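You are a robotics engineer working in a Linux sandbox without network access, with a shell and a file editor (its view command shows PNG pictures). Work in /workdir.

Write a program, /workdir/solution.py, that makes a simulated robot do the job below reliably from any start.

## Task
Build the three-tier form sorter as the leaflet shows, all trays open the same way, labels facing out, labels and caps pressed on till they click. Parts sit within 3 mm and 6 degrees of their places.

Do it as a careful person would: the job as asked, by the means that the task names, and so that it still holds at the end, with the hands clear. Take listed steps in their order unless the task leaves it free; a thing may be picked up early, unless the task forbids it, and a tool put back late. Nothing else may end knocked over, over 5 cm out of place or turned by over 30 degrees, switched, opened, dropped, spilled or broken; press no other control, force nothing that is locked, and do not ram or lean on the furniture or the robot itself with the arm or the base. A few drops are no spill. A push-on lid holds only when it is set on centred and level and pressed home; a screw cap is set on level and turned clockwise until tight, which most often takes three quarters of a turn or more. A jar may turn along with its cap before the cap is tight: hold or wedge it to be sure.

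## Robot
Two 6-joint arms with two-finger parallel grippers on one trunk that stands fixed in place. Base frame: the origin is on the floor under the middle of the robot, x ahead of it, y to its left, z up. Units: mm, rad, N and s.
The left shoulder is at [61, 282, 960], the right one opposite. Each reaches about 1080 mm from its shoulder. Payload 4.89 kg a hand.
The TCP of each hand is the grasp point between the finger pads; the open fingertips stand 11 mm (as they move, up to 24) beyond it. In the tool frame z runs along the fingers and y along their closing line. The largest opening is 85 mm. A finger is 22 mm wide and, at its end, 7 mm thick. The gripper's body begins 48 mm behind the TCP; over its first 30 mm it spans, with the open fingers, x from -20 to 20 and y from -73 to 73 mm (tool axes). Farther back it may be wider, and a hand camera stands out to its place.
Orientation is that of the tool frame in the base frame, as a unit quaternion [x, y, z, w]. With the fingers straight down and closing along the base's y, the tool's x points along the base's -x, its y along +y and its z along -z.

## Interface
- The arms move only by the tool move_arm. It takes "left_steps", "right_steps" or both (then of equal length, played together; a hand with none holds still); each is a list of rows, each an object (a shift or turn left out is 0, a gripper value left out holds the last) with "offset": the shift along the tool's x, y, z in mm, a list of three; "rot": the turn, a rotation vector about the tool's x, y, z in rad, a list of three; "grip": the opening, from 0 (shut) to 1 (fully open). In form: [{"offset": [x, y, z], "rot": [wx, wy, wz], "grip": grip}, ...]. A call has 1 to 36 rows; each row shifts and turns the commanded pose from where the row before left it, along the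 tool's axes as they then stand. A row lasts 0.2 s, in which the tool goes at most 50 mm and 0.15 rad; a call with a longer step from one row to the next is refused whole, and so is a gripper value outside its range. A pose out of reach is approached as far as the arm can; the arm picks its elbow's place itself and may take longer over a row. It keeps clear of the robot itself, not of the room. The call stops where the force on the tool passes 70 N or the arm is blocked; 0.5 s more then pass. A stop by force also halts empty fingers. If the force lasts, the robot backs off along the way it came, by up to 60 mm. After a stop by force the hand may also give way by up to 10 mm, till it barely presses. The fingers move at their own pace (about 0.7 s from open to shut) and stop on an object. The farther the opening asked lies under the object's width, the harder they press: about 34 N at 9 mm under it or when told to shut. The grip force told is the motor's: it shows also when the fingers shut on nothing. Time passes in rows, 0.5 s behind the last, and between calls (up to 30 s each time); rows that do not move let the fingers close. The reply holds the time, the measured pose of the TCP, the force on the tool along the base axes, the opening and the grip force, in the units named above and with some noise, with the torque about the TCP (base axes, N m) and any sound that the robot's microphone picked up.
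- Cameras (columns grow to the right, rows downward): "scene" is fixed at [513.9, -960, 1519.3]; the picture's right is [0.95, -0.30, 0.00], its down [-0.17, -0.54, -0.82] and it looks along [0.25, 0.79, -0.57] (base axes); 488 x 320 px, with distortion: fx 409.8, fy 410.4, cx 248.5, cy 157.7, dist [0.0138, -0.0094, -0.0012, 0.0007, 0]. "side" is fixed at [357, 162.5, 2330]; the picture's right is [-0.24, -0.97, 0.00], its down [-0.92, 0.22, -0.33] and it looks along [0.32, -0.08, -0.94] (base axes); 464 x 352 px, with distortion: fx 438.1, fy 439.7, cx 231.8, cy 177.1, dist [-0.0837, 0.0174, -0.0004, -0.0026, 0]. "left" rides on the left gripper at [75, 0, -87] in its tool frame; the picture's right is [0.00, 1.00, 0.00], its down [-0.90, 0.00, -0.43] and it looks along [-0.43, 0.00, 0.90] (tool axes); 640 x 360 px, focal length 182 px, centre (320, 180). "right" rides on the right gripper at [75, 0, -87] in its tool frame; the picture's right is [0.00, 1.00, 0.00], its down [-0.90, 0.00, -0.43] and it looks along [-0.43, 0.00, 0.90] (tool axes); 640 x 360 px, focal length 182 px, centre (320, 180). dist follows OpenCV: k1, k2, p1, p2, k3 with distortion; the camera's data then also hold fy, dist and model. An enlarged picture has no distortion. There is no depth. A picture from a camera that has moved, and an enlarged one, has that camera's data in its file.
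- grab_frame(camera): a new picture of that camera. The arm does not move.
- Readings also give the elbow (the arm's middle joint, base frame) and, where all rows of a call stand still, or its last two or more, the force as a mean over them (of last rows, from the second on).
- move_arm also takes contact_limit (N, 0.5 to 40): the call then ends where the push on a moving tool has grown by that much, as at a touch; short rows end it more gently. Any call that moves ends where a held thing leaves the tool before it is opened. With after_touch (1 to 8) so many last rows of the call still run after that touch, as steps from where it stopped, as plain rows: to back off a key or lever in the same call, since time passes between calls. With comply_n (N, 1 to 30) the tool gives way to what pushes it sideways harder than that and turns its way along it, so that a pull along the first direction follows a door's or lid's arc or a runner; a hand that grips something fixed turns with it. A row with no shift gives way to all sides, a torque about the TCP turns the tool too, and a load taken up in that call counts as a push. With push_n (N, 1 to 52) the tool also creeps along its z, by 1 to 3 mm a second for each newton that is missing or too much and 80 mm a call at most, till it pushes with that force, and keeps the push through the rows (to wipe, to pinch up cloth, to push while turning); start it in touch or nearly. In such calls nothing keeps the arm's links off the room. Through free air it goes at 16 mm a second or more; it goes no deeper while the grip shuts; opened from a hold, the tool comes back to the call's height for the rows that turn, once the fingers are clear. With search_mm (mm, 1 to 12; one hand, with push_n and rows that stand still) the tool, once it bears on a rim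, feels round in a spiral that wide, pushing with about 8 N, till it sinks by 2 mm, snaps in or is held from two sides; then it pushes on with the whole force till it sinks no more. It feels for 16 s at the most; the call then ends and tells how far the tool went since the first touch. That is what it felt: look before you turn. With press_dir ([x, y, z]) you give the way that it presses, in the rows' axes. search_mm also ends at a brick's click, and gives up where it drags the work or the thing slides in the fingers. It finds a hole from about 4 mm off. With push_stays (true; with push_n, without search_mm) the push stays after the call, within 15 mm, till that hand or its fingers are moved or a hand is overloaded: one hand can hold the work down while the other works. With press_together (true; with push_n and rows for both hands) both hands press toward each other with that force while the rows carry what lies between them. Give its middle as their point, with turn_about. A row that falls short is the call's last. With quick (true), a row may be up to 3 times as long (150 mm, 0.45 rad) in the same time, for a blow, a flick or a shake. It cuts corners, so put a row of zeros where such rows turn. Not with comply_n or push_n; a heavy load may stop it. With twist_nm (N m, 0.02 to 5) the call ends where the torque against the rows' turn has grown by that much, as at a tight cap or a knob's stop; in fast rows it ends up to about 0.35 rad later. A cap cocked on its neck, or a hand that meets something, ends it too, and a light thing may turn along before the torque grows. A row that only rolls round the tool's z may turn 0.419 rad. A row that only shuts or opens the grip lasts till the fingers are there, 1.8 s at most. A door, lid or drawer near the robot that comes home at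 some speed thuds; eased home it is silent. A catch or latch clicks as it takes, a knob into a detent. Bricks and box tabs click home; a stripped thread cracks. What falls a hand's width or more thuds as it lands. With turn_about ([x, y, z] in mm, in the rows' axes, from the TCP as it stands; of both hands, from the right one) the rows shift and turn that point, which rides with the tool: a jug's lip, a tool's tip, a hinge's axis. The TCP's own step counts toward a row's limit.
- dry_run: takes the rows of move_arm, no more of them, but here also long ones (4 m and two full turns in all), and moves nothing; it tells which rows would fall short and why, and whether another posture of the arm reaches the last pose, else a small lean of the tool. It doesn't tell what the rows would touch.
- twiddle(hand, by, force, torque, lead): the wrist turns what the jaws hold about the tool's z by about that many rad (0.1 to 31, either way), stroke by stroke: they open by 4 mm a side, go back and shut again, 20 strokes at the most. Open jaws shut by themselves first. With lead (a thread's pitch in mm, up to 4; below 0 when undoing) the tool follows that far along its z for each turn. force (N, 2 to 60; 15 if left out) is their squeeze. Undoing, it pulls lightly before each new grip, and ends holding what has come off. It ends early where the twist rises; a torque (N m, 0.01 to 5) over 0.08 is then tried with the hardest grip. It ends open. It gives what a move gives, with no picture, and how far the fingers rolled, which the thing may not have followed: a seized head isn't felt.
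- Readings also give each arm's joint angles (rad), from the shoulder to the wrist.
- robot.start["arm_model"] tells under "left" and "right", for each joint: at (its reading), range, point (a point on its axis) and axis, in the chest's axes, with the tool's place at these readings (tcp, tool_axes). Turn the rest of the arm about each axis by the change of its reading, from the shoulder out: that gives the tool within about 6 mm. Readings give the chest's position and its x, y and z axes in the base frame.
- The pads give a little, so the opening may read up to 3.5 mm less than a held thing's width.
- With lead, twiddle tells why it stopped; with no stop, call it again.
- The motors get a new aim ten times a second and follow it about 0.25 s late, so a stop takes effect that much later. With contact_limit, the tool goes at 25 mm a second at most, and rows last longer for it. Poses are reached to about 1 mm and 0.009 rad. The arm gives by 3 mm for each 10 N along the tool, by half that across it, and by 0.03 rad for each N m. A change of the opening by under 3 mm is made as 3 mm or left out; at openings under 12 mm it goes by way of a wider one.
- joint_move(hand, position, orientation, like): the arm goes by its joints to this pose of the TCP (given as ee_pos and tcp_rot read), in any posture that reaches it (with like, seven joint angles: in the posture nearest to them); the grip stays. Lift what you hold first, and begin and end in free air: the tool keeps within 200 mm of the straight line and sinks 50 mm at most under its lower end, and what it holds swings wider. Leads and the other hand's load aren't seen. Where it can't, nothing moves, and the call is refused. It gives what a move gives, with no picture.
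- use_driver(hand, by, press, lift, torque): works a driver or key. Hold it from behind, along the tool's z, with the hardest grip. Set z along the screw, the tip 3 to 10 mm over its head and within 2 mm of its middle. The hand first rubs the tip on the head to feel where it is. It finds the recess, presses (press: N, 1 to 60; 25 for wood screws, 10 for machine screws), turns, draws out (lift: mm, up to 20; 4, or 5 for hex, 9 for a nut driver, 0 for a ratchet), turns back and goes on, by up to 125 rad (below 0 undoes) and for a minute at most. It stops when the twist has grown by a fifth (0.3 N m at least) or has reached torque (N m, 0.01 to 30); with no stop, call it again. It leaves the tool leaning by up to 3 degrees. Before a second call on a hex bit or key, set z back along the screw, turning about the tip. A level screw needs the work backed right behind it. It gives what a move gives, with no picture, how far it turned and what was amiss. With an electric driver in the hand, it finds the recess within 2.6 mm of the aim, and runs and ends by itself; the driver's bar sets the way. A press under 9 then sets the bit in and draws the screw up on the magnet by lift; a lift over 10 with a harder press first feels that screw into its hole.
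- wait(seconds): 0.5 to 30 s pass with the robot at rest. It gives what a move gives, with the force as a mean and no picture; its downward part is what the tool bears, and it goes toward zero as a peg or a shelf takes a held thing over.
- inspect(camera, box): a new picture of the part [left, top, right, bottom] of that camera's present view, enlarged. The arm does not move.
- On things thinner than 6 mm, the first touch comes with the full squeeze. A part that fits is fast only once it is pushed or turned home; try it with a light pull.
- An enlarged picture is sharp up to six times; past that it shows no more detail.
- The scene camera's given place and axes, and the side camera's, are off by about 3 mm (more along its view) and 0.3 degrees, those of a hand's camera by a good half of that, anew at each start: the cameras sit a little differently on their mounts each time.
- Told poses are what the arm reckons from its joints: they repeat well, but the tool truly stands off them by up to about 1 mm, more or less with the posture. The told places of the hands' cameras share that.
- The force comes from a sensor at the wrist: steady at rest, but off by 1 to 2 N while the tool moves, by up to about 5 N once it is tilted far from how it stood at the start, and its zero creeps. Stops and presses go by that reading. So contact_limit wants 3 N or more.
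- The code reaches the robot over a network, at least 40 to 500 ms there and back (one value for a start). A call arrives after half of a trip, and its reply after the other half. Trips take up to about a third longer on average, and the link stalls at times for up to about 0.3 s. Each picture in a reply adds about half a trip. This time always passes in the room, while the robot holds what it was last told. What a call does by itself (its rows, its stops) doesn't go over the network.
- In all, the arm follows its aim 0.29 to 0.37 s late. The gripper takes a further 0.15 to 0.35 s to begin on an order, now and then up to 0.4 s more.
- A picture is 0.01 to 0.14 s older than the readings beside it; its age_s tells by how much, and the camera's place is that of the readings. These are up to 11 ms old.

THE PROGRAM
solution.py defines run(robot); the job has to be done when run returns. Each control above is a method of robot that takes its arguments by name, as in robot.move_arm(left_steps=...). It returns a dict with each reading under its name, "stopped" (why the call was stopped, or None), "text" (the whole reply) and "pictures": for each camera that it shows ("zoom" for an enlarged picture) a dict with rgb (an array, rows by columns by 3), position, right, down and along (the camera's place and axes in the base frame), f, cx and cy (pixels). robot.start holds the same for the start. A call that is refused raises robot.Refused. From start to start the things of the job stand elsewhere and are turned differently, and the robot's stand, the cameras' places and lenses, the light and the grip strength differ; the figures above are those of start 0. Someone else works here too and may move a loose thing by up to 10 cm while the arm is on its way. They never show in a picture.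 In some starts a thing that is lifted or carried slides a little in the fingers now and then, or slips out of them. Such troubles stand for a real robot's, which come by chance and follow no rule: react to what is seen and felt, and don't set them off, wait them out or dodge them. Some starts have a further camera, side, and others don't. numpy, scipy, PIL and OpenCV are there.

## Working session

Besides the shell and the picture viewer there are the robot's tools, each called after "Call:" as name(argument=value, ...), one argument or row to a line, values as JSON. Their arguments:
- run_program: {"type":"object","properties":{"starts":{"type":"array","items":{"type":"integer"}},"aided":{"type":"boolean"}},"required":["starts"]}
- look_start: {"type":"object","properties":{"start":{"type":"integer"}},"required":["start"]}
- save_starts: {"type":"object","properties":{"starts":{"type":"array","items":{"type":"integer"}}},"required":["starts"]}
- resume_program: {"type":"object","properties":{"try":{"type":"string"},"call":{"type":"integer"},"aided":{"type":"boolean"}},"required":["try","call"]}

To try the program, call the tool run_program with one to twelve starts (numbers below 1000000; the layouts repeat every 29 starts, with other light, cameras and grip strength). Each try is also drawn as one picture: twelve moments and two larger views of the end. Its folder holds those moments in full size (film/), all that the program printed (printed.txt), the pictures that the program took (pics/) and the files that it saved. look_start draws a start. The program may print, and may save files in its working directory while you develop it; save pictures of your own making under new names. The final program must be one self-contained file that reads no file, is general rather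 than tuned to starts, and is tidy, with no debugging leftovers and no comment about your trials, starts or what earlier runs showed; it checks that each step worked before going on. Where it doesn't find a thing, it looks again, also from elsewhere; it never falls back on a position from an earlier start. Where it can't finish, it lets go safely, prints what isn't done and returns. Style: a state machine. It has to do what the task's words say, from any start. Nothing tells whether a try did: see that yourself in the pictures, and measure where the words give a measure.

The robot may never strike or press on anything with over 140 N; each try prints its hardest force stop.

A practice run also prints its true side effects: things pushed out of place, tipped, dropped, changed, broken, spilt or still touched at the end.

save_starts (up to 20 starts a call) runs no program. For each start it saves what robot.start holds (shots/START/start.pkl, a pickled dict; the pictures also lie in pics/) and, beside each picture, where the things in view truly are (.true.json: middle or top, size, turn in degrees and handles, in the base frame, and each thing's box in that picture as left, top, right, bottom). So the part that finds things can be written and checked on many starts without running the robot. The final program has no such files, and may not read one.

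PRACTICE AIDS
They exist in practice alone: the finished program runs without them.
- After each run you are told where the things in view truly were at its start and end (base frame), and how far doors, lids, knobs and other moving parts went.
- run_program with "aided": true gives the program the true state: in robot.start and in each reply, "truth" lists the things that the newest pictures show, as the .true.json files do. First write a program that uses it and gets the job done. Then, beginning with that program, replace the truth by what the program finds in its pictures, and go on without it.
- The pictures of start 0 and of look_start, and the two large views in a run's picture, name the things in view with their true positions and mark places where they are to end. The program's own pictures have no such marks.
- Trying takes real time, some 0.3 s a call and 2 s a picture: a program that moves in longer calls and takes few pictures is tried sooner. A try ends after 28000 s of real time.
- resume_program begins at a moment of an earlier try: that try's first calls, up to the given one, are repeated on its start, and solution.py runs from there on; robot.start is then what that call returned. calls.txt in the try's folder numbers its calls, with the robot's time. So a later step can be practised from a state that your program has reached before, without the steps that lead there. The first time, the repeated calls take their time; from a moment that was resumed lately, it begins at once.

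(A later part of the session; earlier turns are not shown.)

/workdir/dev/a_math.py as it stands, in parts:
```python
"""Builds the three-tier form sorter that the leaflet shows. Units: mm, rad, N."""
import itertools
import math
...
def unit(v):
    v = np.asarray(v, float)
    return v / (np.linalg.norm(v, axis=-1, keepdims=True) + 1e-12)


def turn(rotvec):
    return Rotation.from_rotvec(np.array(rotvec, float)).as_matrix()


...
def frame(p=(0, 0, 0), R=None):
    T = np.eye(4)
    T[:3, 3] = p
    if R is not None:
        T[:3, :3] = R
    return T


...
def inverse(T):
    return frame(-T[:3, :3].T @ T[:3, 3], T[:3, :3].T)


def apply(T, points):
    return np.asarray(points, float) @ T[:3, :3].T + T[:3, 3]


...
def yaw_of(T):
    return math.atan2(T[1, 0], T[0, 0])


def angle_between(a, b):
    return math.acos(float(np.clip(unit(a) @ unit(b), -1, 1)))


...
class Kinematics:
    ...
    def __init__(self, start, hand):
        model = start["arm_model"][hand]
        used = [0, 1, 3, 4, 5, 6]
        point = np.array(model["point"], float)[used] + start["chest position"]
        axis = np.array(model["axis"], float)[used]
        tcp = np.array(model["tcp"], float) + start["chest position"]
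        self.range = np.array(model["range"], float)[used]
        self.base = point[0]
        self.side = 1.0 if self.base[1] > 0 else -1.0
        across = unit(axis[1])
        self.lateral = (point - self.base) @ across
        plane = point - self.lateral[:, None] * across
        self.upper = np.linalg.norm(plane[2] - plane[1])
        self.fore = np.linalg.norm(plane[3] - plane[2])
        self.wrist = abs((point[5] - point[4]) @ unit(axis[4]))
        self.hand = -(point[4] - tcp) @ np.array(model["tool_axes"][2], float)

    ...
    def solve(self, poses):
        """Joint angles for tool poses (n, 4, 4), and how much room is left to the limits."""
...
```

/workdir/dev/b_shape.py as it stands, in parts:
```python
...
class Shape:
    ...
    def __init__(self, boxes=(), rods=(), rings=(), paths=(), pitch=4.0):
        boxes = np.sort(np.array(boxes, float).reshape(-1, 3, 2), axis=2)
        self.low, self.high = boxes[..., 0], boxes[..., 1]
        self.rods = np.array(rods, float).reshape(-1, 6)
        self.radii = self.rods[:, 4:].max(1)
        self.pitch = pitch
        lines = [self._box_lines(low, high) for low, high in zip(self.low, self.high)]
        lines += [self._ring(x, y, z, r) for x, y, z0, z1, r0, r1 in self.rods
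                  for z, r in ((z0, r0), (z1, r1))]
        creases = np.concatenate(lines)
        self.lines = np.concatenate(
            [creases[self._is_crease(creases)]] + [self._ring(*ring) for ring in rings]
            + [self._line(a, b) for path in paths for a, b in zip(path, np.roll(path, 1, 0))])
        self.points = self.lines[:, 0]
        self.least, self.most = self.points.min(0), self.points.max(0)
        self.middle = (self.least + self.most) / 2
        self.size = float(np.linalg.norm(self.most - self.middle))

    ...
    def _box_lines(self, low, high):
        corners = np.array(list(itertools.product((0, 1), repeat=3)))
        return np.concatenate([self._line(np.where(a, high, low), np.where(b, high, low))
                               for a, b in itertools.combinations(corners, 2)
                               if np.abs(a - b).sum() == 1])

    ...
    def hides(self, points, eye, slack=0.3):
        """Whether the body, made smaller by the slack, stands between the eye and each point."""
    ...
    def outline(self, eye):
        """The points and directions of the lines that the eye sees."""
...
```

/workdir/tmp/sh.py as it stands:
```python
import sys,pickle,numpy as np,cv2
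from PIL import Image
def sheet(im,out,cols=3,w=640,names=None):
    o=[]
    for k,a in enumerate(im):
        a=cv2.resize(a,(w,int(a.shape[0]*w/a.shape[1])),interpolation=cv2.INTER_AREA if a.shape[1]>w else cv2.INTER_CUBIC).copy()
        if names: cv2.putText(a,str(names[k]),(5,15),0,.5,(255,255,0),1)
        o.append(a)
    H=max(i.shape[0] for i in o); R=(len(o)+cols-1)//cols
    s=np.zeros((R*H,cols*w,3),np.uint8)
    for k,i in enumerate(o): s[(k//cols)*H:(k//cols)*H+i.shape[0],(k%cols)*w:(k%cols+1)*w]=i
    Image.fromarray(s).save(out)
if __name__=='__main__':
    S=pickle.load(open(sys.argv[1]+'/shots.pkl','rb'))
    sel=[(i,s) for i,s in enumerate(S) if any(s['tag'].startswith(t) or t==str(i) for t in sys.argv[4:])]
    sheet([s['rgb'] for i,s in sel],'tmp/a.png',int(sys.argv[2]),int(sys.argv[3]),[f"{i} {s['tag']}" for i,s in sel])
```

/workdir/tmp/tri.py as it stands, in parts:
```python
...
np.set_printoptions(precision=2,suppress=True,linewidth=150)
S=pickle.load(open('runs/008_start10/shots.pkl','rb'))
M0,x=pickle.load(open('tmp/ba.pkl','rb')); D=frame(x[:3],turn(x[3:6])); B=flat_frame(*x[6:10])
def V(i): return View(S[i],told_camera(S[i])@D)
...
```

View /workdir/tmp/a.png

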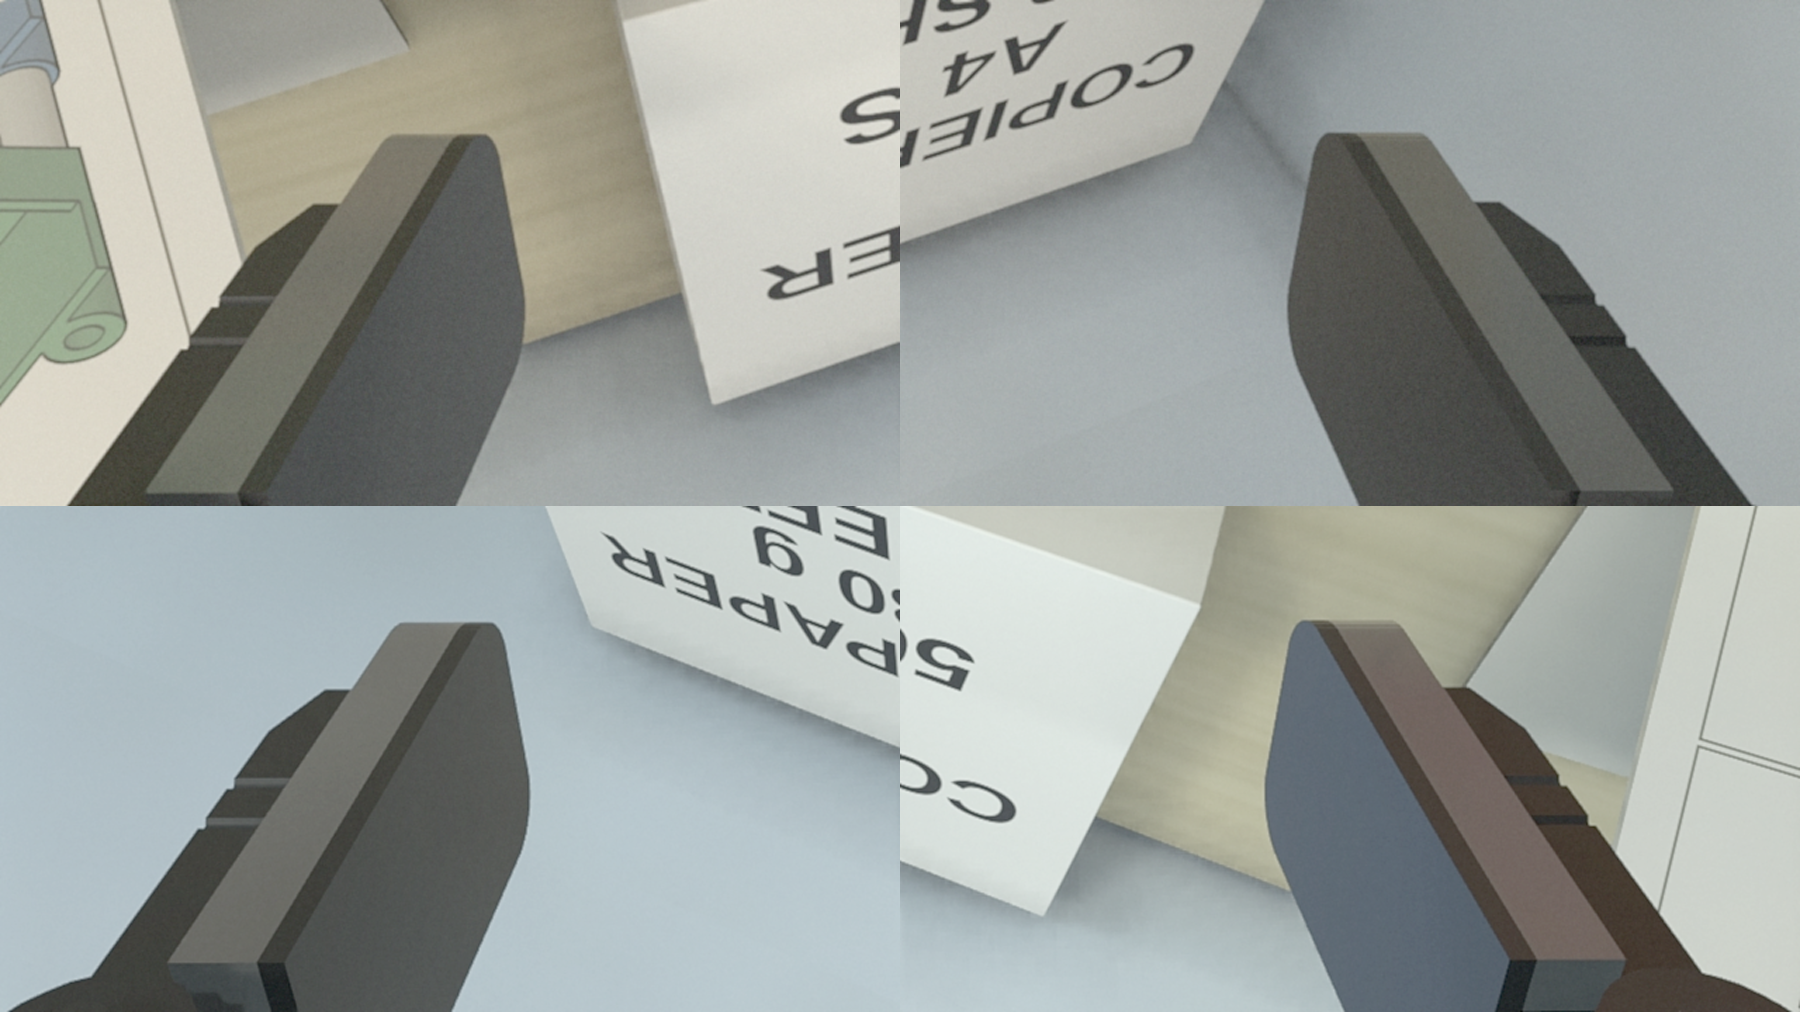

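```bash
cd /workdir; cat > dev/c_view.py <<'E'


# ---------------------------------------------------------------- pictures

def told_camera(picture):
    axes = np.column_stack([picture["right"], picture["down"], picture["along"]])
    u, _, vt = np.linalg.svd(axes)
    return frame(picture["position"], u @ vt)


class View:
    """A picture, the camera that took it, and the bodies (shape, pose) that may block it."""

    def __init__(self, picture, camera, blockers=()):
        rgb = np.asarray(picture["rgb"])[..., :3].astype(np.float32)
        self.height, self.width = rgb.shape[:2]
        self.f, self.cx, self.cy = picture["f"], picture["cx"] - 0.5, picture["cy"] - 0.5
        self.camera, self.eye = camera, camera[:3, 3]
        self.blockers = list(blockers)
        self.tone = np.log(cv2.GaussianBlur(rgb, (0, 0), 0.8) + 14.0)

    def project(self, points):
        v = (np.asarray(points, float) - self.eye) @ self.camera[:3, :3]
        depth = np.maximum(v[..., 2], 1e-3)
        return np.stack([self.cx + self.f * v[..., 0] / depth,
                         self.cy + self.f * v[..., 1] / depth], -1)

    def rays(self, uv):
        uv = np.asarray(uv, float)
        v = np.stack([(uv[..., 0] - self.cx) / self.f, (uv[..., 1] - self.cy) / self.f,
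                      np.ones(uv.shape[:-1])], -1)
        return unit(v @ self.camera[:3, :3].T)

    def on_level(self, uv, z):
        d = self.rays(uv)
        return self.eye + d * ((z - self.eye[2]) / np.minimum(d[..., 2:], -1e-3))

    def scale(self, point):
        """Pixels to the millimetre at this point."""
        return self.f / max((np.asarray(point) - self.eye) @ self.camera[:3, 2], 30.0)

    def inside(self, uv, border=3):
        return ((uv[..., 0] >= border) & (uv[..., 0] < self.width - border)
                & (uv[..., 1] >= border) & (uv[..., 1] < self.height - border))

    def sees(self, points, blockers=()):
        """Which points (n, 3) lie in the picture with nothing known in front of them."""
        seen = self.inside(self.project(points))
        for shape, pose in [*self.blockers, *blockers]:
            back = inverse(pose)
            seen[seen] = ~shape.hides(apply(back, points[seen]), apply(back, self.eye), 0.05)
        return seen

    def read(self, image, uv):
        """The image's values at any array of pixel places."""
        flat = np.clip(uv.reshape(-1, 2), -9999, 9999).astype(np.float32)
        count = len(flat)
        flat = np.pad(flat, ((0, -count % 256 + 256), (0, 0))).reshape(-1, 256, 2)
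        out = cv2.remap(image, flat, None, cv2.INTER_LINEAR, borderMode=cv2.BORDER_REPLICATE)
        return out.reshape(-1, *image.shape[2:])[:count].reshape(*uv.shape[:-1], *image.shape[2:])

    def steps(self, uv, normal, count, spacing):
        """How strongly the colour changes across each point, from -count to count steps."""
        along = spacing * np.arange(-count - 1, count + 2)
        tangent = normal[:, None, ::-1] * (1, -1)
        line = uv[:, None] + along[:, None] * normal[:, None]
        profile = sum(self.read(self.tone, line + k * tangent) for k in (-2, -1, 0, 1, 2)) / 5
        change = (profile[:, 2:] - profile[:, :-2]) / 2
        light = change.mean(2, keepdims=True)
        return np.sqrt(light[..., 0] ** 2 + 2.5 * ((change - light) ** 2).sum(2))

    def cover(self, shape, pose, grow=0):
        """The pixels within the convex outline of a body."""
        mask = np.zeros((self.height, self.width), np.uint8)
        uv = np.clip(self.project(apply(pose, shape.points)), -4000, 4000)
        hull = cv2.convexHull(np.round(uv).astype(np.int32))
        cv2.fillConvexPoly(mask, hull, 1)
        if grow:
            cv2.polylines(mask, [hull], True, 1, 2 * grow + 1)
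        return mask > 0


# ------------------------------------------------- fitting shapes to edges

Fit = collections.namedtuple("Fit", "pose share count")
EDGE = 0.022
CHANCE = np.random.default_rng(1).uniform(-1, 1, (1500, 6))


def nudged(pose, step, axes, about):
    """The pose shifted by step[:3] and turned by step[3:] round a point, in the given axes."""
    R = turn(axes @ step[3:])
    return frame(about + axes @ step[:3] + R @ (pose[:3, 3] - about), R @ pose[:3, :3])


def edge_table(shape, pose, views, blockers, about, reach, count):
    """For each line point that is seen: how a change of pose moves it, and the edges near it."""
    rates, strengths = [np.zeros((0, 6))], [np.zeros((0, 2 * count + 1))]
    for view in views:
        lines = shape.outline(apply(inverse(pose), view.eye))
        points, along = apply(pose, lines[:, 0]), lines[:, 1] @ pose[:3, :3].T
        seen = view.sees(points, blockers)
        seen &= np.linalg.norm(np.cross(along, unit(points - view.eye)), axis=1) > 0.2
        if not seen.any():
            continue
        points, uv = points[seen], view.project(points[seen])
        normal = unit(view.project(points + 0.1 * along[seen]) - uv)[:, ::-1] * (1, -1)
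        spacing = max(1.0, reach * view.scale(points.mean(0)) / count)
        rate = np.stack([((view.project(points + 0.1 * e) - uv) * normal).sum(1)
                         for e in (X, Y, Z)], 1) / (0.1 * spacing)
        rates.append(np.hstack([rate, np.cross(points - about, rate)]))
        strengths.append(view.steps(uv, normal, count, spacing))
    return np.concatenate(rates), np.concatenate(strengths)


def nearest_edges(strength):
    """Offset and clearness of the likeliest edge in each row of the table."""
    count = strength.shape[1] // 2 - 1
    mid = strength[:, 1:-1]
    peak = (mid >= strength[:, :-2]) & (mid > strength[:, 2:])
    clear = peak * mid ** 2 / (mid ** 2 + EDGE ** 2)
    offsets = np.arange(-count, count + 1)
    best = (clear * np.exp(-0.5 * (offsets / count) ** 2)).argmax(1)
    row = np.arange(len(best))
    a, b, c = (strength[row, best + k] for k in range(3))
    fine = np.clip(0.5 * (a - c) / np.minimum(a - 2 * b + c, -1e-9), -0.5, 0.5)
    return offsets[best] + fine, clear[row, best]


def best_step(rate, strength, spread):
    """The change of pose within the spread that lays the most lines on edges."""
    count = strength.shape[1] // 2
    thin = slice(None, None, 1 + len(rate) // 500)
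    clear = strength[thin] ** 2 / (strength[thin] ** 2 + 4 * EDGE ** 2)
    row, best = np.arange(len(clear)), np.zeros(6)
    for width in (1.0, 0.35, 0.12):
        steps = np.vstack([best, best + width * spread * CHANCE])
        column = np.clip(np.rint(steps @ rate[thin].T) + count, 0, 2 * count).astype(int)
        worth = clear[row, column].mean(1) - 0.004 * ((steps / spread) ** 2).sum(1)
        best = steps[worth.argmax()]
    return best


def fit(shape, pose, views, spread, blockers=(), axes=np.eye(3), about=None):
    """Moves a shape onto the edges in the views.

    The spread tells how far the pose may be off: three shifts and three turns in the given axes.
    The result tells which share of the visible line points, of how many, lies on an edge.
    """
    spread = np.maximum(np.array(spread, float), 1e-6)
    about = apply(pose, shape.middle) if about is None else about
    basis = np.kron(np.eye(2), axes)
    reach = spread[:3].max() + min(shape.size, 100) * spread[3:].max()
    total = np.zeros(6)

    def table(reach, count):
        rate, strength = edge_table(shape, nudged(pose, total, axes, about), views, blockers,
                                    about + axes @ total[:3], reach, count)
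        return rate @ basis, strength

    for share in (1.0, 0.3):
        rate, strength = table(1.3 * share * reach, 16)
        if len(rate) < 8:
            return Fit(pose, 0.0, 0)
        total += best_step(rate, strength, share * spread)
    for count in (5, 4, 3, 3):
        rate, strength = table(0.0, count)
        offset, clear = nearest_edges(strength)
        step = np.zeros(6)
        for _ in range(4):
            weight = clear / (1 + (offset - rate @ step) ** 2 / (0.25 * count) ** 2)
            weight /= 1 + len(rate) / 60
            step = np.linalg.solve((rate.T * weight) @ rate + np.diag(1 / spread ** 2),
                                   (rate.T * weight) @ offset - total / spread ** 2)
        total += step
    on_edge = clear * (np.abs(offset - rate @ step) < 1.2)
    return Fit(nudged(pose, total, axes, about), on_edge.sum() / max(len(rate), 1), len(rate))
E
sed -i 's/^import itertools$/import collections\nimport itertools/' dev/a_math.py
cat > tmp/lib.py <<'E'
import glob,sys,pickle,json,time,os
os.environ.setdefault('OPENBLAS_NUM_THREADS','1')
for _f in sorted(glob.glob('/workdir/dev/[a-w]_*.py')): exec(compile(open(_f).read(),_f,'exec'))
from PIL import Image
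sys.path.insert(0,'/workdir/tmp'); from sh import sheet
np.set_printoptions(precision=2,suppress=True,linewidth=170)
def rgb_of(v,gamma=.8): return np.clip(((np.exp(v.tone)-14).clip(0)/255)**gamma*255,0,255).astype(np.uint8)
def draw(v,items,a=None,up=1,blockers=()):
    if a is None: a=cv2.resize(rgb_of(v),None,fx=up,fy=up,interpolation=cv2.INTER_CUBIC)
    for k,(shape,pose) in enumerate(items):
        L=shape.outline(apply(inverse(pose),v.eye)); P=apply(pose,L[:,0]); P=P[v.sees(P,blockers)]
        for u in (v.project(P)+.5)*up-.5: cv2.circle(a,(int(u[0]*16),int(u[1]*16)),12,[(255,255,0),(0,255,255),(255,0,255)][k%3],-1,cv2.LINE_AA,4)
    return a
def load_png(stem):
    p=json.load(open(stem+'.json')); p['rgb']=np.array(Image.open(stem+'.png')); return p
def desc(T):
    return f"[{T[0,3]:.2f} {T[1,3]:.2f} {T[2,3]:.2f}] yaw {np.degrees(yaw_of(T)):.2f} tilt {np.degrees(angle_between(T[:3,2],Z)):.2f}"
E
cat > tmp/fing.py <<'E'
exec(open('tmp/lib.py').read())
S=pickle.load(open('runs/008_start10/shots.pkl','rb'))
M0,x=pickle.load(open('tmp/ba.pkl','rb')); D=frame(x[:3],turn(x[3:6])); print(M0,x)
def tip(w): return 11+math.sqrt(57.5**2-(37-(85.2-w)/2)**2)-44
def model(p,w):
    hx,dy,dz,th,rad,ln=p; t=tip(w)+dz; L=[]
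    a=math.atan2(75-hx+rad,88+t-rad); a-=math.asin(rad/118)
    hz=(hx-rad+rad*math.cos(a),t-rad+rad*math.sin(a))
    for s in (-1,1):
        y=s*(w/2+dy); yo=y+s*th
        L+=[[(-hx,y,t-24),(-hx,y,t-8)],[(-4,y,t),(4,y,t)],[(hz[0],y+s*1,hz[1]),(hz[0],yo-s*1,hz[1])],[(hx,yo,t-15),(hx,yo,t-7)],[(hx,y+s*2.5,t-ln),(hx,yo-s*.5,t-ln)]]
    return np.array(L)
views=[]
for i in range(9):
    C=told_camera(S[i]); print(S[i]['tag'],S[i]['f'],S[i]['w'])
    views.append((View(S[i],M0@D),S[i]['w']))
for sel in (views[:3],views[3:6],views[6:],views):
  p0=np.array([11,0,0,7.5,6,37.5]);p=p0.copy(); t=np.linspace(0,1,10)[None,:,None]
  for rc in (14,8,4,3):
    obs=[]
    for v,w in sel:
        L=model(p,w); P=(L[:,:1]*(1-t)+L[:,1:]*t).reshape(-1,3); d=np.repeat(unit(L[:,1]-L[:,0]),10,0)
        uv=v.project(P); n=unit(v.project(P+d*.1)-uv)[:,::-1]*(1,-1)
        o,c=nearest_edges(v.steps(uv,n,rc,1.0)); obs.append((v,w,uv+o[:,None]*n,n,v.inside(uv)&(c>.3)))
    def res(q):
        out=[]
        for v,w,e,n,k in obs:
            L=model(q,w); P=(L[:,:1]*(1-t)+L[:,1:]*t).reshape(-1,3); out.append(((v.project(P)-e)*n).sum(1)[k])
        return np.concatenate(out+[(q-p0)*.2])
    r=least_squares(res,p,loss='cauchy',f_scale=.7); p=r.x
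  print(p,np.median(np.abs(r.fun)))
ims=[]
for v,w in views:
    a=rgb_of(v,.6)
    for l in model(p,w):
        u=v.project(l); cv2.line(a,tuple((u[0]*16).astype(int).tolist()),tuple((u[1]*16).astype(int).tolist()),(255,255,0),1,cv2.LINE_AA,4)
    ims.append(a)
sheet(ims,'tmp/a.png',3,600)
E
python tmp/fing.py
```

```text
[[ -0.    -0.9   -0.43  75.03]
 [  1.    -0.    -0.     0.26]
 [  0.    -0.43   0.9  -88.83]
 [  0.     0.     0.     1.  ]] [ -1.47  -0.47   1.45   0.    -0.     0.   832.14  -6.16 739.89   0.02  89.88  90.86   4.24   9.49]
finger85 1090.8 85.3
finger85 1090.8 85.3
finger85 181.8 85.3
finger60 1091.1 60.5
finger60 1091.1 60.5
finger60 181.8 60.5
finger20 1090.8 20.5
finger20 1090.8 20.5
finger20 181.8 20.5
[11.32  0.26  0.39  6.13  6.27 38.22] 0.34695224200421626
[15.23  1.46  5.2   2.14 21.82 47.3 ] 0.343622070737411
[11.49  0.01  0.63  6.36  7.08 38.79] 0.2278383579472767
[10.87 -0.06 -0.23  6.63  4.45 37.18] 0.3842301600616922
```

View /workdir/tmp/a.png

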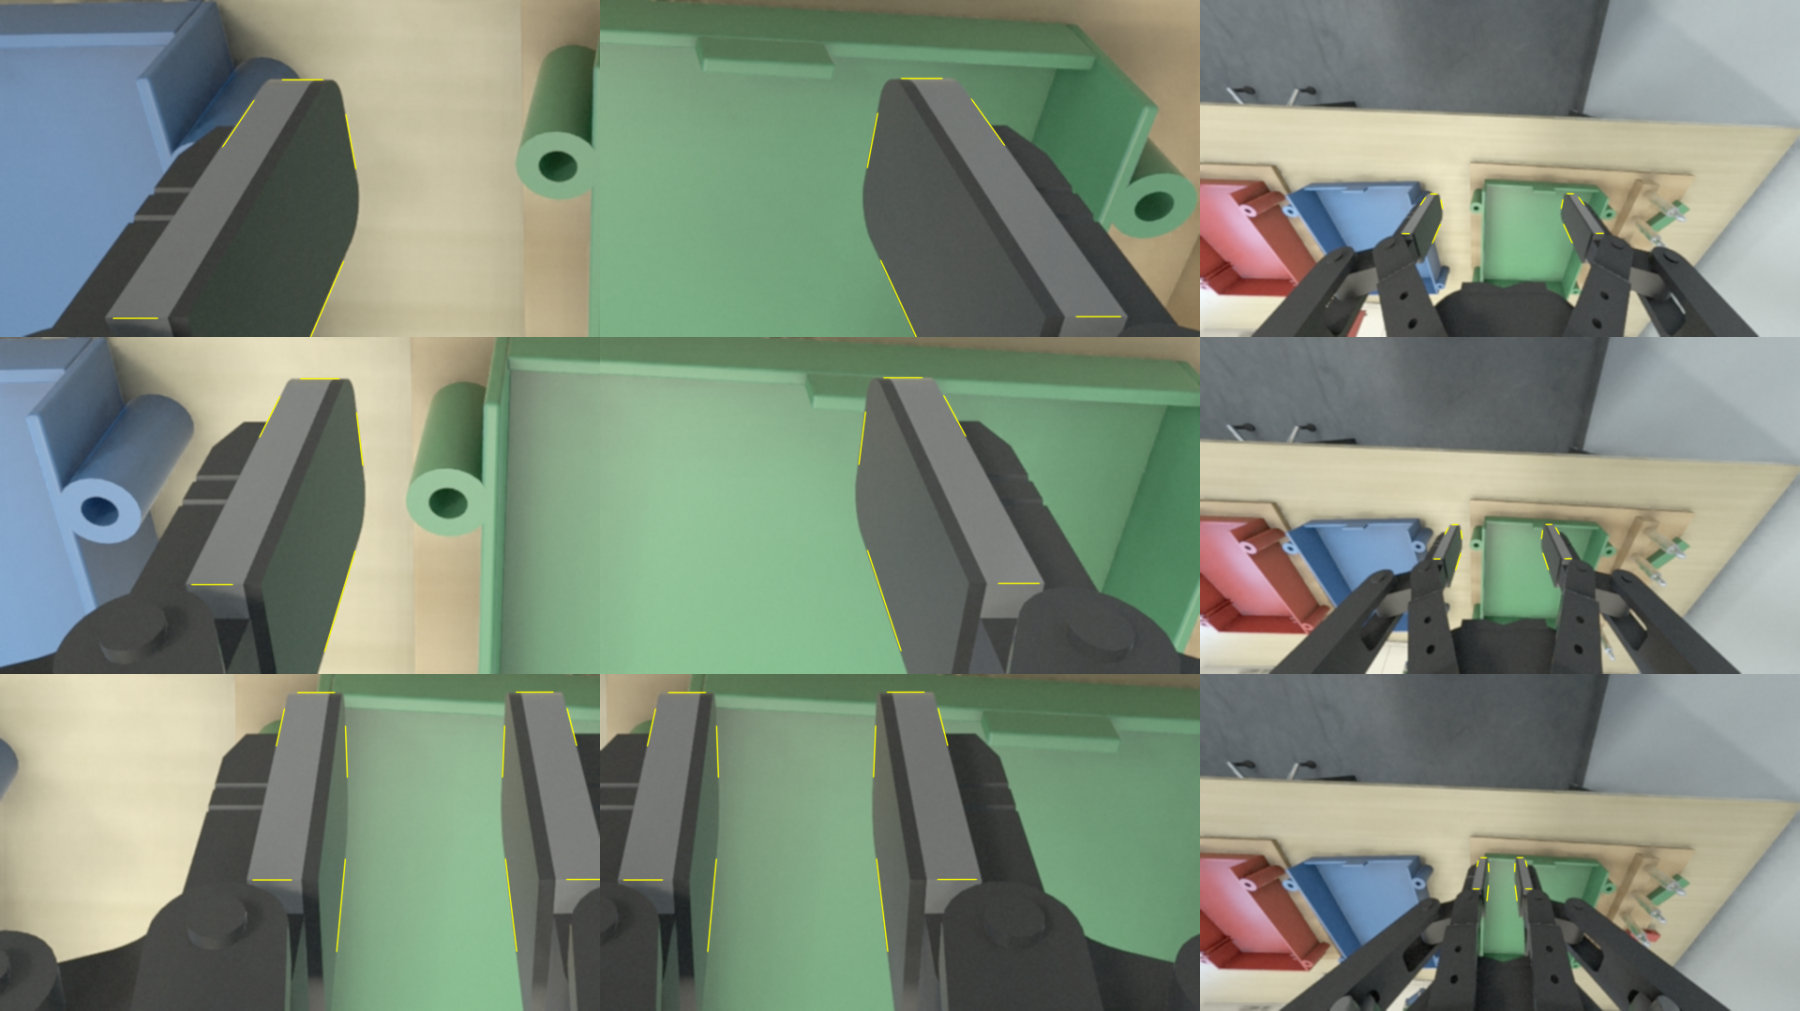

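```bash
cd /workdir; python - <<'E'
import pickle
print([(pickle.load(open(f'shots/{i}/start.pkl','rb'))['left_gripper_width'],pickle.load(open(f'shots/{i}/start.pkl','rb'))['right_gripper_width']) for i in range(0,29,2)])
for s in (29,31,34,38,40,44):
    S=pickle.load(open(f'runs/012_start{s}/shots.pkl','rb')); print([x['w'] for x in S])
E
sed -i 's/np.concatenate(out+\[(q-p0)\*.2\])/np.concatenate(out+[(q-p0)*[50,50,50,.1,.1,.1]])/; s/p0=np.array(\[11,0,0,7.5,6,37.5\])/p0=np.array([11,0,0,6.5,5,37.5])/' tmp/fing.py; python tmp/fing.py | tail -4
python - <<'E'
import re
s=open('/workdir/dev/b_shape.py').read()
s=s.replace("""        lines = [self._box_lines(low, high) for low, high in zip(self.low, self.high)]
""","""        lines = [np.zeros((0, 2, 3))]
        lines += [self._box_lines(low, high) for low, high in zip(self.low, self.high)]
""")
open('/workdir/dev/b_shape.py','w').write(s)
import sys; sys.path.insert(0,'/workdir/tmp')
from sh import *
S=pickle.load(open('/workdir/runs/011_start10/shots.pkl','rb')); S2=pickle.load(open('/workdir/runs/009_start10/shots.pkl','rb'))
im=[s['rgb'] for s in S]+[S2[i]['rgb'] for i in (0,1,2,3,6,8,9)]
sheet([np.clip((a/255.)**.75*255,0,255).astype(np.uint8) for a in im],'/workdir/tmp/a.png',3,600,[s['tag']+s['cam'] for s in S]+[str(i)+S2[i]['cam'] for i in (0,1,2,3,6,8,9)])
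E
```

```text
[(85.2, 85.2), (85.1, 85.1), (85.1, 85.1), (85.2, 85.2), (85.2, 85.2), (85.3, 85.3), (85.2, 85.2), (85.2, 85.2), (85.3, 85.3), (85.3, 85.3), (85.3, 85.3), (85.2, 85.2), (85.2, 85.2), (85.2, 85.2), (85.3, 85.3)]
[85.0, 85.0, 85.0, 85.0, 85.0, 85.0, 85.0, 85.0, 85.0, 85.0, 85.0, 85.0, 85.0, 85.0, 85.0, 85.0, 85.0]
[85.3, 85.3, 85.3, 85.3, 85.3, 85.3, 85.3, 85.3, 85.3, 85.3, 85.3, 85.3, 85.3, 85.3, 85.3, 85.3, 85.3]
[85.1, 85.1, 85.1, 85.1, 85.1, 85.1, 85.1, 85.1, 85.1, 85.1, 85.1, 85.1, 85.1, 85.1, 85.1, 85.1, 85.1]
[85.3, 85.3, 85.3, 85.3, 85.3, 85.3, 85.3, 85.3, 85.3, 85.3, 85.3, 85.3, 85.3, 85.3, 85.3, 85.3, 85.3]
[85.2, 85.2, 85.2, 85.2, 85.2, 85.2, 85.2, 85.2, 85.2, 85.2, 85.2, 85.2, 85.2, 85.2, 85.2, 85.2, 85.2]
[85.0, 85.0, 85.0, 85.0, 85.0, 85.0, 85.0, 85.0, 85.0, 85.0, 85.0, 85.0, 85.0, 85.0, 85.0, 85.0, 85.0]
[11.    0.09 -0.    6.54  5.03 37.52] 0.37696184632581464
[11.    0.    0.    6.44  5.06 37.52] 0.3467229233511666
[11.   -0.04  0.    6.56  5.09 37.6 ] 0.266729970615901
[10.99 -0.02 -0.01  6.53  5.04 37.54] 0.4117981995766197
```

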